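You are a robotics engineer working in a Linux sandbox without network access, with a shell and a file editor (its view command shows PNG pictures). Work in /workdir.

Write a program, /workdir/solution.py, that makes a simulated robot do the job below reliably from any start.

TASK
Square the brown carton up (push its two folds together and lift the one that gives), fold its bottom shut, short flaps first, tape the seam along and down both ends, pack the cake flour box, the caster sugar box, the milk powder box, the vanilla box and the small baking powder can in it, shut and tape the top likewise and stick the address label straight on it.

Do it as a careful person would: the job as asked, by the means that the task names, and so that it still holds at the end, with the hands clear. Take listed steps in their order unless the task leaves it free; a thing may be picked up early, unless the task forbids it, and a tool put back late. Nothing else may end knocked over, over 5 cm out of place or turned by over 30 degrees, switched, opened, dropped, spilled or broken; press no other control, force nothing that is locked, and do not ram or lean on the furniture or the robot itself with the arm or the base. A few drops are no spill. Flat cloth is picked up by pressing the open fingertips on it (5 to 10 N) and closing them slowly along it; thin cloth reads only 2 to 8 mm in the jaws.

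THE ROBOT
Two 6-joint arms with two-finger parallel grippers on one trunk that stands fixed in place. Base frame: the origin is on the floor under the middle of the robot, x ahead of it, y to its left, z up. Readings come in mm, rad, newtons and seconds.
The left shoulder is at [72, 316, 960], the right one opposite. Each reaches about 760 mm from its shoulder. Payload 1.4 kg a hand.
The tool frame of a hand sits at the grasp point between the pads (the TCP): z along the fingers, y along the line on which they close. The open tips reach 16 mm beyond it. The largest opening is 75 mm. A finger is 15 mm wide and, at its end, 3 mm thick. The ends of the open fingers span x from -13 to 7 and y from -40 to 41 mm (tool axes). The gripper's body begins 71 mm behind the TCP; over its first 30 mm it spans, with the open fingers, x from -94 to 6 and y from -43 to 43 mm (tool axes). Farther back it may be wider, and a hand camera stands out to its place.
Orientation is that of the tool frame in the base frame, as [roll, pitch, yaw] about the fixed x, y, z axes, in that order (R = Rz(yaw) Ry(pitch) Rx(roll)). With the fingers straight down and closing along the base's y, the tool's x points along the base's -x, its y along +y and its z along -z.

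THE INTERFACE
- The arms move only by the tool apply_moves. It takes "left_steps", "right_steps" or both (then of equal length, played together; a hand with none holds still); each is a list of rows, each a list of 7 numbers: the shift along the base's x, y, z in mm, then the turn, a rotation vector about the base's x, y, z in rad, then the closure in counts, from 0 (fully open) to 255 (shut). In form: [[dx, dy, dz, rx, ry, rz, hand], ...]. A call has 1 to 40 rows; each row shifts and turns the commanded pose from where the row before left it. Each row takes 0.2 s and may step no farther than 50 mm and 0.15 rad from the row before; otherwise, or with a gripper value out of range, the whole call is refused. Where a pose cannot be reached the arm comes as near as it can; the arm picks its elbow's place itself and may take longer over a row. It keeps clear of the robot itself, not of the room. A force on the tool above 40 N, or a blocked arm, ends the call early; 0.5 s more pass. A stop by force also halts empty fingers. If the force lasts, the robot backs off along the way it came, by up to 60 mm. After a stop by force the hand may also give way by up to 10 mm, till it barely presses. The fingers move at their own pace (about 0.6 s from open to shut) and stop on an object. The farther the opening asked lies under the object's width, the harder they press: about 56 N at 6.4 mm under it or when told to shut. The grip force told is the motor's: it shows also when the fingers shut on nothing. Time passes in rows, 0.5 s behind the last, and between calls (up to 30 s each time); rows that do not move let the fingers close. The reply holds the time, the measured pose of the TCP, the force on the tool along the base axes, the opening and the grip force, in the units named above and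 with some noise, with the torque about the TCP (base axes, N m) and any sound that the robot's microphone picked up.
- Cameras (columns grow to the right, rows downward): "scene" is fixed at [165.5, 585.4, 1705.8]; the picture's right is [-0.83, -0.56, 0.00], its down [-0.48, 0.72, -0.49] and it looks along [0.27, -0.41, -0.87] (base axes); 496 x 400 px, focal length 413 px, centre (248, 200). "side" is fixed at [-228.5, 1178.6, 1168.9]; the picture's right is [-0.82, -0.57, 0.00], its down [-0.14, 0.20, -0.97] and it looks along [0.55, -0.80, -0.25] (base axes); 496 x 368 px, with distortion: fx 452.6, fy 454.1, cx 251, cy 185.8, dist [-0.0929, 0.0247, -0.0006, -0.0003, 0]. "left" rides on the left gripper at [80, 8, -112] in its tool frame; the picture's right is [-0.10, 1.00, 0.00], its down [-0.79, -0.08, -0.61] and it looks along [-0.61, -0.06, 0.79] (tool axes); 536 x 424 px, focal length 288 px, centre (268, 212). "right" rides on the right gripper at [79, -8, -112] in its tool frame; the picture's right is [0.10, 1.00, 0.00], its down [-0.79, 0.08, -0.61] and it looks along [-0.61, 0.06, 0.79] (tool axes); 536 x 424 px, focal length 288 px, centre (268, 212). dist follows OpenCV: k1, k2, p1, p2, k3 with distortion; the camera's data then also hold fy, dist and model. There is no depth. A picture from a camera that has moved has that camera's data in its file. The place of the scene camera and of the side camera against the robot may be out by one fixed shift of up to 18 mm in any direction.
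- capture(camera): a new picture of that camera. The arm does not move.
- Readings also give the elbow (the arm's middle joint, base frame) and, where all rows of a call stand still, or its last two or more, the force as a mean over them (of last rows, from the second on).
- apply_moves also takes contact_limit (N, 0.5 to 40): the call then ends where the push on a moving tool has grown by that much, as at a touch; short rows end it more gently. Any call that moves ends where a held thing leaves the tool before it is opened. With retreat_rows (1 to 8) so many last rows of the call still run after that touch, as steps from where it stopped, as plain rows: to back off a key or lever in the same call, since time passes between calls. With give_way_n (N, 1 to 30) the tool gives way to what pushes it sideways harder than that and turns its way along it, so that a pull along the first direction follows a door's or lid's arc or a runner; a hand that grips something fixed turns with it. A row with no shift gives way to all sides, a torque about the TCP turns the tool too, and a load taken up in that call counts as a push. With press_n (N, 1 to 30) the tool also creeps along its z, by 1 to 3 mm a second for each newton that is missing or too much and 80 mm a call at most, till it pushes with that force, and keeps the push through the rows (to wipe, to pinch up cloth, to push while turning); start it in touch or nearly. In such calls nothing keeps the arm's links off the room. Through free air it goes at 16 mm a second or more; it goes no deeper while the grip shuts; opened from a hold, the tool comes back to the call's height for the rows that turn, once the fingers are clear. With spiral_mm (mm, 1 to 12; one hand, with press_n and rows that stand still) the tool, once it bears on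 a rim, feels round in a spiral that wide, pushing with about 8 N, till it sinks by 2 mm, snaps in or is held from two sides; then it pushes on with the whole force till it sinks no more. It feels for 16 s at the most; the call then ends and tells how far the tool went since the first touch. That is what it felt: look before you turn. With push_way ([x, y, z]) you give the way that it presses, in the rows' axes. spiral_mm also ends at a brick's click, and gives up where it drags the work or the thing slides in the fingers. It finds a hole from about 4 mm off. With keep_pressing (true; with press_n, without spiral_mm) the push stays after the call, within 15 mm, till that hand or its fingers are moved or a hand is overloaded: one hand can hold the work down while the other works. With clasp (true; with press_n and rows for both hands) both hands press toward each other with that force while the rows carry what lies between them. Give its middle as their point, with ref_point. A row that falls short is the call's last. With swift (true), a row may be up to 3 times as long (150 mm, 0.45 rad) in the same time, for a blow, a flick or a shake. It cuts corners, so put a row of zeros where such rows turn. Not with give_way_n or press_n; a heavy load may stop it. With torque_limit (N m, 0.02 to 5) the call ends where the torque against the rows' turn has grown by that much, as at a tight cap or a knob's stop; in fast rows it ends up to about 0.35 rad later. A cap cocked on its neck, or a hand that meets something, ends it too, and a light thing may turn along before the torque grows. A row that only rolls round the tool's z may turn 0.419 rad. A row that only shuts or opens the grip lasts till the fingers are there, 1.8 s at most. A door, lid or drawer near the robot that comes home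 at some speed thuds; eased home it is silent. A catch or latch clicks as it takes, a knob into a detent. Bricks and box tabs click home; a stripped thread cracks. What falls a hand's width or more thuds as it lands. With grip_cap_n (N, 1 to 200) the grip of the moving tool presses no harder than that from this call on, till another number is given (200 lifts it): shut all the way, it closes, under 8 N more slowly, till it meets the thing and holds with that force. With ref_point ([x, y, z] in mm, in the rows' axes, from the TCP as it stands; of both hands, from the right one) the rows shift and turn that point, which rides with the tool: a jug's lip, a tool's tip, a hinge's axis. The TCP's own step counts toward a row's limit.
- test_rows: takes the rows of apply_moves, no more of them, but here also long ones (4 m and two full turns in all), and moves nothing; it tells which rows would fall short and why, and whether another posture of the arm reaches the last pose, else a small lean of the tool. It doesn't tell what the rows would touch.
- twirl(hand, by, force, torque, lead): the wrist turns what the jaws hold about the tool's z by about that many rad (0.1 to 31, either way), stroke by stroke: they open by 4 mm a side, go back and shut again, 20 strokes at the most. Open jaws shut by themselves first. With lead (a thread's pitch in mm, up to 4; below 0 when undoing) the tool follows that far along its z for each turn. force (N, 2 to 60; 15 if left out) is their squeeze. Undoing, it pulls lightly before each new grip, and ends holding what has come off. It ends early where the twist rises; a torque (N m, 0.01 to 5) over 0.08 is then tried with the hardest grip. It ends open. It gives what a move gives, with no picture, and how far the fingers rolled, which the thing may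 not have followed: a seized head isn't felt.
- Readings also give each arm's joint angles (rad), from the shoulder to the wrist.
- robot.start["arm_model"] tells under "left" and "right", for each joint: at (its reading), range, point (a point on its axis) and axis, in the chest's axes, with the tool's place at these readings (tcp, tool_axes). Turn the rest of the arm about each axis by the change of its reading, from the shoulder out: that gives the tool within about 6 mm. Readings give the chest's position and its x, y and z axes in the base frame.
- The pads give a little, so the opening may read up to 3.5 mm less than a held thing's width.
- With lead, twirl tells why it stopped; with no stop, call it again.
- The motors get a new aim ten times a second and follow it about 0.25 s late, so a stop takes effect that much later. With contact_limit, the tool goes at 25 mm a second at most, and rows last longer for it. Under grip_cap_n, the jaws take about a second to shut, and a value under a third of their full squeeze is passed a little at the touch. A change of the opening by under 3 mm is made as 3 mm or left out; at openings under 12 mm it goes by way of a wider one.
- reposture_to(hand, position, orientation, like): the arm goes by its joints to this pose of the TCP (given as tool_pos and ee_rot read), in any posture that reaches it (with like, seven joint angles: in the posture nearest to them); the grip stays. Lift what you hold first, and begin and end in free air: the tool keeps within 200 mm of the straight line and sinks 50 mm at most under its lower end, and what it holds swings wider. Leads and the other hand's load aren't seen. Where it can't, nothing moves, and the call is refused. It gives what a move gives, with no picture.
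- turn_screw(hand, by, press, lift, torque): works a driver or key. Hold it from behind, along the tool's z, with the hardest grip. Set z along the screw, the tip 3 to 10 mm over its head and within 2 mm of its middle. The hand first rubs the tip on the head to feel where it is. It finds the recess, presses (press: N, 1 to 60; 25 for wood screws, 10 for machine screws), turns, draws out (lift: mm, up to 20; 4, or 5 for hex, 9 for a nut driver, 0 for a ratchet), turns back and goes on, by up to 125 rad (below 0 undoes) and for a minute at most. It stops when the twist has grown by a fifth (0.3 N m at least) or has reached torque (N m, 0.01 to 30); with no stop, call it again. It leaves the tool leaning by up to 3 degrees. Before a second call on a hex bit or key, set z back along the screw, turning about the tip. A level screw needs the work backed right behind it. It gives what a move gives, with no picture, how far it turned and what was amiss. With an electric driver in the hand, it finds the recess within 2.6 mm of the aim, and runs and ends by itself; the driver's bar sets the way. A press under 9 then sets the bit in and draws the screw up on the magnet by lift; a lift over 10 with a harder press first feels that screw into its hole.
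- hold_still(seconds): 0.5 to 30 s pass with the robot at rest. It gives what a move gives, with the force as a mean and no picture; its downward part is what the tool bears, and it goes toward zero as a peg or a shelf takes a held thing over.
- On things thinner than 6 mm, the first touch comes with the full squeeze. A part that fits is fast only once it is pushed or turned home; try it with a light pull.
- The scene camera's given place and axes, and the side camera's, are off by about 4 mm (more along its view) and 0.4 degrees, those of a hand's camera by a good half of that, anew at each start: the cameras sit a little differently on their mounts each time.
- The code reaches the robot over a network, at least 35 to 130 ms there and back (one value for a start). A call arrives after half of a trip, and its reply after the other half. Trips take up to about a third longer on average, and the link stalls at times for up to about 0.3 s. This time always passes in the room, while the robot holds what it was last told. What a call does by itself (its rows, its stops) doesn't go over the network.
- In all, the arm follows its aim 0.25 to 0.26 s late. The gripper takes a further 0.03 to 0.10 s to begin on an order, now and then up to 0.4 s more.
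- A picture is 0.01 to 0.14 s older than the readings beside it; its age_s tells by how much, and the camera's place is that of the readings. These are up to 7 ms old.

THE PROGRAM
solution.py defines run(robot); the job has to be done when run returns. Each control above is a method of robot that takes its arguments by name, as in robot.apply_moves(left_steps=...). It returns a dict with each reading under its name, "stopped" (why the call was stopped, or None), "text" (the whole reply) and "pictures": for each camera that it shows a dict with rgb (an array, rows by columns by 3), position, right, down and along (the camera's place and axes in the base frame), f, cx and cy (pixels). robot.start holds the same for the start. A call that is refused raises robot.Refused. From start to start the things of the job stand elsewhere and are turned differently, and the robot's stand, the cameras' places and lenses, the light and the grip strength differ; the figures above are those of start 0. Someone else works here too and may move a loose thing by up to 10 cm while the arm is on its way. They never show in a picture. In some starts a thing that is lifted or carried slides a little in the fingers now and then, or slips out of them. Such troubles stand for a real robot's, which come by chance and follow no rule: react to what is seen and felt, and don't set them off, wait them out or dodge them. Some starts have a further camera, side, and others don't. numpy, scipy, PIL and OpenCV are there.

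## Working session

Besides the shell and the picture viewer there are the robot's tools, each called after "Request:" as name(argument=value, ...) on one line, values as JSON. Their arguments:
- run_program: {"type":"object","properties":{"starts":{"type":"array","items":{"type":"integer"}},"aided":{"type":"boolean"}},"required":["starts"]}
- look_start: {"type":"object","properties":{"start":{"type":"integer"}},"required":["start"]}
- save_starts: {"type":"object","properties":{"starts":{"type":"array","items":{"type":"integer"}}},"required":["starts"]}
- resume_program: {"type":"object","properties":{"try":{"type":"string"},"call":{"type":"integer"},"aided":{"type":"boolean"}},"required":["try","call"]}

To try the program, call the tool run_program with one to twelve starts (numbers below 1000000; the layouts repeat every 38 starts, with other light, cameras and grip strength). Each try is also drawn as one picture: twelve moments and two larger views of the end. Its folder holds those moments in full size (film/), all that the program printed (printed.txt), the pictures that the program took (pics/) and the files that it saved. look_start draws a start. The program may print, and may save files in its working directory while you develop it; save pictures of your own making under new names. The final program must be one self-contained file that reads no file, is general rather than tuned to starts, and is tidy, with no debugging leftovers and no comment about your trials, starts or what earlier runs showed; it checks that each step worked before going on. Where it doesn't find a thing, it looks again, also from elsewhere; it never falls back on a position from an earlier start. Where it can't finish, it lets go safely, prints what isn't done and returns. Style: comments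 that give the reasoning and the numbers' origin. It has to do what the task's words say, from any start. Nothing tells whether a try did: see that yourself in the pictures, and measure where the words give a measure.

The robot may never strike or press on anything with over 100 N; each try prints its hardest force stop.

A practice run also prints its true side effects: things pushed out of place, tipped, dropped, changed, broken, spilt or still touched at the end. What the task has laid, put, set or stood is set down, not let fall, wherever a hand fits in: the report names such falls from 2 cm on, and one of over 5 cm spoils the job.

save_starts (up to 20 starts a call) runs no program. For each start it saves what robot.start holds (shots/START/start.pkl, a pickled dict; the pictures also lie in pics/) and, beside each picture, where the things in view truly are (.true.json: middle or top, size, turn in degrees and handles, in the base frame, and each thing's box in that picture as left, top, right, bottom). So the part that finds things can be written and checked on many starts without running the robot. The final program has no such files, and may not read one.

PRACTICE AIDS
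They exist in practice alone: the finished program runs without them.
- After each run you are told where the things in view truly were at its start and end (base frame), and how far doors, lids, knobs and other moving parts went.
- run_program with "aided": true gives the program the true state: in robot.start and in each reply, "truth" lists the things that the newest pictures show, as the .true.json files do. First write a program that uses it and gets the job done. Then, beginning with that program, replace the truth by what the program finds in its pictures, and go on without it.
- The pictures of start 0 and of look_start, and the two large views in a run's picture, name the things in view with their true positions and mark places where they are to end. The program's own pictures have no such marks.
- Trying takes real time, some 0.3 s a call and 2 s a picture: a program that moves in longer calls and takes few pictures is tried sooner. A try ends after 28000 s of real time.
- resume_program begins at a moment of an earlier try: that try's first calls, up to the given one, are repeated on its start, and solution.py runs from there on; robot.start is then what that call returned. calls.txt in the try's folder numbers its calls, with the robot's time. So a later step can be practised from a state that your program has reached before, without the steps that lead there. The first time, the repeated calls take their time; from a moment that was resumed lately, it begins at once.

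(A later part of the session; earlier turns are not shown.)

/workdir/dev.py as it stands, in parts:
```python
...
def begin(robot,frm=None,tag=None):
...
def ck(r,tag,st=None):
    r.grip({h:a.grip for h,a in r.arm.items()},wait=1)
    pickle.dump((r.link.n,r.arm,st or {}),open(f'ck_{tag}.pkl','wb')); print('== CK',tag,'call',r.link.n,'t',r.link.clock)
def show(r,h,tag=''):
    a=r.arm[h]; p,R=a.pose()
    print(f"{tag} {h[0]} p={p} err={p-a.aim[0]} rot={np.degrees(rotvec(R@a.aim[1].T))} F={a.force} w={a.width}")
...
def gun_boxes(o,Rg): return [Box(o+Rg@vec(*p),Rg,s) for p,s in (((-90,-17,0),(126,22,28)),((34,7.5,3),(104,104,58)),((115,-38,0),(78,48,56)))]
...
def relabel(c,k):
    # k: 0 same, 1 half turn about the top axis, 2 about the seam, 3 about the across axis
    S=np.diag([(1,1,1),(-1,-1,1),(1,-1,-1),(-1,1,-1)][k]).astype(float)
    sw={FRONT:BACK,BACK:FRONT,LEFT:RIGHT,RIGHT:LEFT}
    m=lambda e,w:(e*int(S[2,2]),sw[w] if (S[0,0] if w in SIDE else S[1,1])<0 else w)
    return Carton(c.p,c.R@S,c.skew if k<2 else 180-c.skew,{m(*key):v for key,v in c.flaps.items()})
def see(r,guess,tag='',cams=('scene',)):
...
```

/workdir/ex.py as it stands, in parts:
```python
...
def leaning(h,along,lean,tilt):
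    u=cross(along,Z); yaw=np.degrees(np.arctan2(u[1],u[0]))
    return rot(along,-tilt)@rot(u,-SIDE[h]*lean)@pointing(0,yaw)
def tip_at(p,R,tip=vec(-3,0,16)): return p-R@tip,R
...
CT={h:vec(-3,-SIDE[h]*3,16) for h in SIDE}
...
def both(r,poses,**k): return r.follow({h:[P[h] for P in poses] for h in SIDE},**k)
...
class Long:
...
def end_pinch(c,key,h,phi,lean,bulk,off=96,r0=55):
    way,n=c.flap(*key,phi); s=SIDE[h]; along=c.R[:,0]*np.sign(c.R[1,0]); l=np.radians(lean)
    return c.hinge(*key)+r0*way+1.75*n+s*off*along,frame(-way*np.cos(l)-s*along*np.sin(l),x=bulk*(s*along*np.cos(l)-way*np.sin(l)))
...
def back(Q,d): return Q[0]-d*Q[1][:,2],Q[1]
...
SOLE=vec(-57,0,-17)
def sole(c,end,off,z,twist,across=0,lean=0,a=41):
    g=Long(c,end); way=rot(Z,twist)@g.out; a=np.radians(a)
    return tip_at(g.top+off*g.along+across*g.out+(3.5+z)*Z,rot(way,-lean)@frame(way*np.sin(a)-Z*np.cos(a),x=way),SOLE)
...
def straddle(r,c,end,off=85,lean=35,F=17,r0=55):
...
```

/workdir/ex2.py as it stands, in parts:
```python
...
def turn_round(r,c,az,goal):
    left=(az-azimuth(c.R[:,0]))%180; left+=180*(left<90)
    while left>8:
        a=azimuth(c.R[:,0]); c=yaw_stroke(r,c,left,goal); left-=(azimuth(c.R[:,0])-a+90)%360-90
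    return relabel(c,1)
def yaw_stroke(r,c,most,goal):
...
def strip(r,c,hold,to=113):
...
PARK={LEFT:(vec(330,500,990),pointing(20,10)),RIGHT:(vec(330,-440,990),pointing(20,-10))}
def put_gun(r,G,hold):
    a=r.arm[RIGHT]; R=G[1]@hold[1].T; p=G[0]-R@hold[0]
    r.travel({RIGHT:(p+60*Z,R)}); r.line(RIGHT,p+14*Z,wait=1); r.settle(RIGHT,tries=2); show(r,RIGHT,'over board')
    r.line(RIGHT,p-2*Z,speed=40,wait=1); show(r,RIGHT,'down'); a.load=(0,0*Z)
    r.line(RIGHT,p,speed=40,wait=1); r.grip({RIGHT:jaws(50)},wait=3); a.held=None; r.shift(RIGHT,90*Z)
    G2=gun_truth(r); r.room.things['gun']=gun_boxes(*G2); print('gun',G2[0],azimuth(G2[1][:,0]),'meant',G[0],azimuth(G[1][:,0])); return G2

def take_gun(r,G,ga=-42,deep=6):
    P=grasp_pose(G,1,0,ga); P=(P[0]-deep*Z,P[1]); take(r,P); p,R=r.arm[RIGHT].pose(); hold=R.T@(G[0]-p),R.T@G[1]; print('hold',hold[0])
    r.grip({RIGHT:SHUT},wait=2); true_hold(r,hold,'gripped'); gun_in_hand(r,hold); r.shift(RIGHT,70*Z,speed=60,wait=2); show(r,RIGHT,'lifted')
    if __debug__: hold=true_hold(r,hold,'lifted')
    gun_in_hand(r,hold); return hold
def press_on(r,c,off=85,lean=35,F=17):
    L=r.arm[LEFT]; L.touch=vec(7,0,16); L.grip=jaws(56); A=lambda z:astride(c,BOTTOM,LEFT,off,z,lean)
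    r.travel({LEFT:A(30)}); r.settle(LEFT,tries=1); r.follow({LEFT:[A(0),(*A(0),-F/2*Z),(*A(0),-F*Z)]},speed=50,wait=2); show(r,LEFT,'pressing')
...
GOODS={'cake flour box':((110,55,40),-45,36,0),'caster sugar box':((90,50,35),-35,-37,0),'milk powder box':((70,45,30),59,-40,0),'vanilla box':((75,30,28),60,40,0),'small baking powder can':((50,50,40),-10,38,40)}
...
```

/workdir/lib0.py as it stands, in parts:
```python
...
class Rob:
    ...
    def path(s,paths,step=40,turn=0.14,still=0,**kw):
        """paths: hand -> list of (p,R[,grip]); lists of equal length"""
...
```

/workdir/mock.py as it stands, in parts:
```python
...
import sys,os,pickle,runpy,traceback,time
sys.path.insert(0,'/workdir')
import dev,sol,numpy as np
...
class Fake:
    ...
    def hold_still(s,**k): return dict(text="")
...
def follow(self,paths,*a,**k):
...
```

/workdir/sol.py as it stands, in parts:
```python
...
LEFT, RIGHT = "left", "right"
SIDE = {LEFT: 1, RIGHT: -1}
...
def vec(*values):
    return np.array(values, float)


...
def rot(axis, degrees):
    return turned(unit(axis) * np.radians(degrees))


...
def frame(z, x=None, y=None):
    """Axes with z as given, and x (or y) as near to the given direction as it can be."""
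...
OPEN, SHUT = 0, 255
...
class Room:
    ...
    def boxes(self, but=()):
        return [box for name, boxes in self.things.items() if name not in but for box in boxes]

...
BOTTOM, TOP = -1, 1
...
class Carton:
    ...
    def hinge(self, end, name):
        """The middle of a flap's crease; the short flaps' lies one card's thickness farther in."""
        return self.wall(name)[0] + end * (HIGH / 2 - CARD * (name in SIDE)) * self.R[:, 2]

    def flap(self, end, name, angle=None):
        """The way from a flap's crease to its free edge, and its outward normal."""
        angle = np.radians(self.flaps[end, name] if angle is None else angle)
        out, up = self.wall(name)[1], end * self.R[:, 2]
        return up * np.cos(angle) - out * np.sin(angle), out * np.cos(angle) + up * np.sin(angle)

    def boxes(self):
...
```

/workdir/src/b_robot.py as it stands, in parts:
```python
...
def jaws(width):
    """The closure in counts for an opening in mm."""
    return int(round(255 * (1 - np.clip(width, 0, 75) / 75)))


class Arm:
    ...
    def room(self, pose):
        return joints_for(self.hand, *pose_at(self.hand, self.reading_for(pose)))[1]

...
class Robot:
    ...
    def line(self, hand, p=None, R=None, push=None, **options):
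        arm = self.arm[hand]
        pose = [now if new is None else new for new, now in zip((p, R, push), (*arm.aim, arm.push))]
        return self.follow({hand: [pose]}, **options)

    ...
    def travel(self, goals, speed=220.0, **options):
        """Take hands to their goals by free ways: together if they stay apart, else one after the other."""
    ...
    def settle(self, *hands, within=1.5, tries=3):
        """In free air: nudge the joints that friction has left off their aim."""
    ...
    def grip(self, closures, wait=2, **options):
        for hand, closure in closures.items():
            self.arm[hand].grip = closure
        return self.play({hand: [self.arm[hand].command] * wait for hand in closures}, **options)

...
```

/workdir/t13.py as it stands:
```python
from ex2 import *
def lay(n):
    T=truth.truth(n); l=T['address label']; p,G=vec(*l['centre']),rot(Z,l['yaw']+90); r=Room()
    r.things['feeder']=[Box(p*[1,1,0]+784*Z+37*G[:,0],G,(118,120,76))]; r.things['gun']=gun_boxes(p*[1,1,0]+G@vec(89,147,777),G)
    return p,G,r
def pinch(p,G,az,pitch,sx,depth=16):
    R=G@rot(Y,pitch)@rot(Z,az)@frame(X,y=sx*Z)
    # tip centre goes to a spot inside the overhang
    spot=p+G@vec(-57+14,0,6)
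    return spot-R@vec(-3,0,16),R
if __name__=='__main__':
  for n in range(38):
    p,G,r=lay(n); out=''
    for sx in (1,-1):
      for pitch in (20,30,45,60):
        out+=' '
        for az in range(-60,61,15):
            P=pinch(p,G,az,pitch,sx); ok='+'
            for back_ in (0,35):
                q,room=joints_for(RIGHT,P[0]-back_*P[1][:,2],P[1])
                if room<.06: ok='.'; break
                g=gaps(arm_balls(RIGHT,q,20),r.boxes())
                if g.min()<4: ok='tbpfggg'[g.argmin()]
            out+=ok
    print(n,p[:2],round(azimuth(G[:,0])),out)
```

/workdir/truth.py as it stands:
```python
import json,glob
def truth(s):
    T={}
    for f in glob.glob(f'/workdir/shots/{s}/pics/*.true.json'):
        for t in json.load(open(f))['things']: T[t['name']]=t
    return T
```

```bash
cd /workdir
cat >> ex2.py <<'E'
def short2(r,c,deep):
    g=Long(c,BOTTOM)
    def P(f,gap=0,frm={h:c.flaps[BOTTOM,h] for h in SIDE}):
        o={}
        for h in SIDE:
            phi=np.interp(f,(0,90,166),(frm[h],90,deep[h])); way,n=c.flap(BOTTOM,h,phi)
            o[h]=tip_at(c.hinge(BOTTOM,h)+56*way+(3.5+gap)*n-20*g.out,leaning(h,g.along,np.interp(phi,(-25,0,90,150,170),(42,36,24,2,-8)),np.interp(phi,(45,120),(22 if h==LEFT else 30,10))),CT[h])
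        return o
    for h in SIDE: r.arm[h].grip=SHUT
    r.travel(P(0,22)); r.settle(*SIDE,tries=1)
    both(r,[P(f) for f in np.linspace(0,166,10)],speed=90,wait=2); d=see(r,c,'deep'); r.link.hold_still(seconds=9)
    both(r,[P(f) for f in np.linspace(166,80,5)[1:]]+[P(80,30)],speed=90,wait=2); return see(r,d,'rest')
def crease(r,c,w,lean,most,F=5):
    a=r.arm[LEFT]; P=lambda f:end_pinch(c,(BOTTOM,w),LEFT,f,lean,1,off=98,r0=55); f0=c.flaps[BOTTOM,w]
    top=max(f for f in range(0,most+1,2) if all(a.room(P(g))>.06 for g in range(0,f+1,6)) and a.room(P(f))>.06)
    a.grip=jaws(32); a.touch=0*Z; r.travel({LEFT:back(P(f0),55)}); r.line(LEFT,*back(P(f0),45),wait=1); r.settle(LEFT,tries=2)
    r.line(LEFT,*P(f0),speed=70,wait=1); r.grip({LEFT:SHUT},wait=5,grip_cap_n=200); print('w',a.width,'top',top)
    r.follow({LEFT:[(*P(f0),-F*Z)]+[P(f) for f in np.linspace(f0,top,8)[1:]]},speed=60,wait=1); d=see(r,c,'top'); show(r,LEFT)
    r.link.hold_still(seconds=5); rest=.58*top
    r.follow({LEFT:[P((top+rest)/2),(*P(rest),0*Z)]},speed=70); r.grip({LEFT:jaws(30)},wait=3); r.line(LEFT,*back(P(rest),50),wait=1)
    return see(r,d,'rest')
def flatten(r,c,off=55,twist=15,lean=15):
    g=Long(c,BOTTOM); L=r.arm[LEFT]; L.grip=SHUT; L.touch=SOLE; S=lambda z,a:sole(c,BOTTOM,off,z,twist,a,lean,37)
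    fn,ff=np.radians([c.flaps[BOTTOM,g.near],c.flaps[BOTTOM,g.far]]); z0,z1=75*np.cos(min(fn,ff)),75*np.cos(max(fn,ff)); a0=75*(np.sin(fn)-np.sin(ff))
    r.travel({LEFT:S(z0+22,a0)}); r.settle(LEFT,tries=1)
    r.line(LEFT,*S(z0-6,a0),-1*Z,speed=40,wait=1); see(r,c,'touch')
    for z,F in ((z1-8,8),(36,13),(18,13),(0,13)):
        r.line(LEFT,*S(z,0),-F*Z,speed=40,wait=1); d=see(r,c,'z%d'%z); show(r,LEFT)
    r.link.hold_still(seconds=9); r.follow({LEFT:[(*S(25,0),-3*Z),(*S(45,0),0*Z),S(75,0)]},speed=70,wait=1); return see(r,d,'rest')
E
cat > solution.py <<'E'
import sys; sys.path.insert(0,'/workdir')
from ex2 import *
import ex
ex.carton_truth=lambda r,c,tag='':see(r,c,tag)
def run(robot):
    r,st=begin(robot,'061','packed'); c=st['c']; G=st['G']; r.room.things['gun']=gun_boxes(*G)
    for n in GOODS: r.room.things.pop(n)
    c=short2(r,c,{LEFT:160,RIGHT:148}); r.travel({RIGHT:PARK[RIGHT]}); g=Long(c,BOTTOM)
    if not __debug__: c.flaps[BOTTOM,LEFT]=c.flaps[BOTTOM,RIGHT]=85; r.room.things['carton']=c.boxes()
    st['c']=c; ck(r,'short',st)
    c=crease(r,c,g.near,76,74)
    if not __debug__: c.flaps[BOTTOM,g.near]=42; r.room.things['carton']=c.boxes()
    c=crease(r,c,g.far,82,54)
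    if not __debug__: c.flaps[BOTTOM,g.far]=30; r.room.things['carton']=c.boxes()
    st['c']=c; ck(r,'long',st); c=flatten(r,c)
    if not __debug__: c.flaps[BOTTOM,g.far]=c.flaps[BOTTOM,g.near]=50; r.room.things['carton']=c.boxes()
    hold=st['hold']=take_gun(r,G); c,A=straddle(r,c,BOTTOM)
    if not __debug__: c.flaps[BOTTOM,g.far]=c.flaps[BOTTOM,g.near]=90; r.room.things['carton']=c.boxes()
    c=st['c']=strip(r,c,hold)
    G=st['G']=put_gun(r,(vec(465,-252,777),rot(Z,-45)),hold); ck(r,'strip1',st)
    if not __debug__: G=(vec(465,-252,777),rot(Z,-45)); r.room.things['gun']=gun_boxes(*G)
    c=st['c']=turn_round(r,c,120,(410,25)); ck(r,'yawed',st)
    r.travel({LEFT:PARK[LEFT]}); hold=st['hold']=take_gun(r,G); press_on(r,c); c=st['c']=strip(r,c,hold,20)
    st['G']=put_gun(r,(vec(465,-252,777),rot(Z,-45)),hold); ck(r,'strip2',st)
    c=st['c']=relabel(yaw_stroke(r,c,105,(400,20)),1); ck(r,'turned',st)
E
python3 -O mock.py 1 | grep -v "roller" | grep -i "near\|mock\|error\|Trouble\|top " | awk '!s[$0]++' | tail -70
```

```text
MOCK OK calls 94 robot s 250 cpu 10.0
   near travel 348 {'l|carton': -1}
   near both 90 {'l|carton': -3, 'r|carton': -2}
   near both 90 {'l|carton': -2, 'r|carton': 2}
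   near travel 352 {'l|robot': -11}
   near line 327 {'l|robot': -5}
w 0.0 top 48
   near crease 156 {'l|carton': -2}
   near line 327 {'l|robot': -2}
w 0.0 top 22
   near crease 158 {'l|carton': -2}
   near line 327 {'l|carton': 2}
   near line 327 {'l|carton': -2}
   near line 327 {'l|carton': -1}
   near line 327 {'l|carton': -13}
   near flatten 167 {'l|carton': -1}
   near line 327 {'r|carton': 4}
   near straddle 206 {'l|carton': 2}
   near straddle 207 {'l|carton': -2}
   near straddle 208 {'l|carton': -2}
   near strip 54 {'r|carton': -3, 'l|carton': 0}
   near strip 55 {'r|carton': -3}
   near strip 56 {'r|carton': -1, 'l|carton': 0}
   near strip 57 {'r|carton': -8}
   near strip 58 {'r|carton': -4}
   near onward 61 {'r|carton': -5}
   near onward 61 {'r|carton': -4}
   near strip 63 {'l|carton': 0}
   near onward 61 {'r|carton': -3}
   near strip 65 {'r|carton': -1}
   near line 327 {'r|table': -6}
   near line 327 {'r|table': -22}
   near line 327 {'r|table': -20}
   near travel 348 {'r|carton': -2, 'r|gun': 10}
   near yaw_stroke 47 {'l|carton': -2, 'r|carton': -4}
   near yaw_stroke 47 {'l|carton': -2, 'r|carton': -2}
   near press_on 81 {'l|carton': 0}
   near strip 57 {'r|carton': -7}
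   near strip 58 {'r|carton': -3}
   near strip 65 {'r|carton': -2}
   near travel 348 {'l|carton': 4, 'r|carton': 0}
   near yaw_stroke 47 {'l|carton': -6, 'r|carton': -2}
```

```bash
cd /workdir && ls && wc -l src/*.py ex.py ex2.py dev.py solution.py
```

```text
__pycache__
ba.py
ba_008_start3.pkl
ba_008_start36.pkl
big3.pkl
big36.pkl
boxfit.py
build.py
crop.py
dev.py
ex.py
ex2.py
g.py
geo.py
gshape.py
kfit.py
kfit2.py
kin.py
lagf.py
last.py
lib0.py
mock.py
montage.py
mv.py
pics
rect.py
runs
shots
sid.py
sid2.pkl
sid2.py
sol.py
solution.py
src
start0
t1.py
t10.py
t11.py
t12.py
t13.py
t2.py
t3.py
t4.py
t5.py
t6.py
t7.py
t7b.py
t8.py
t9.py
t_cal.py
truth.py
v
  157 src/a_base.py
  247 src/b_robot.py
  118 src/b_room.py
  176 src/c_calib.py
   49 src/d_carton.py
  220 ex.py
  167 ex2.py
  127 dev.py
   25 solution.py
 1286 total
```

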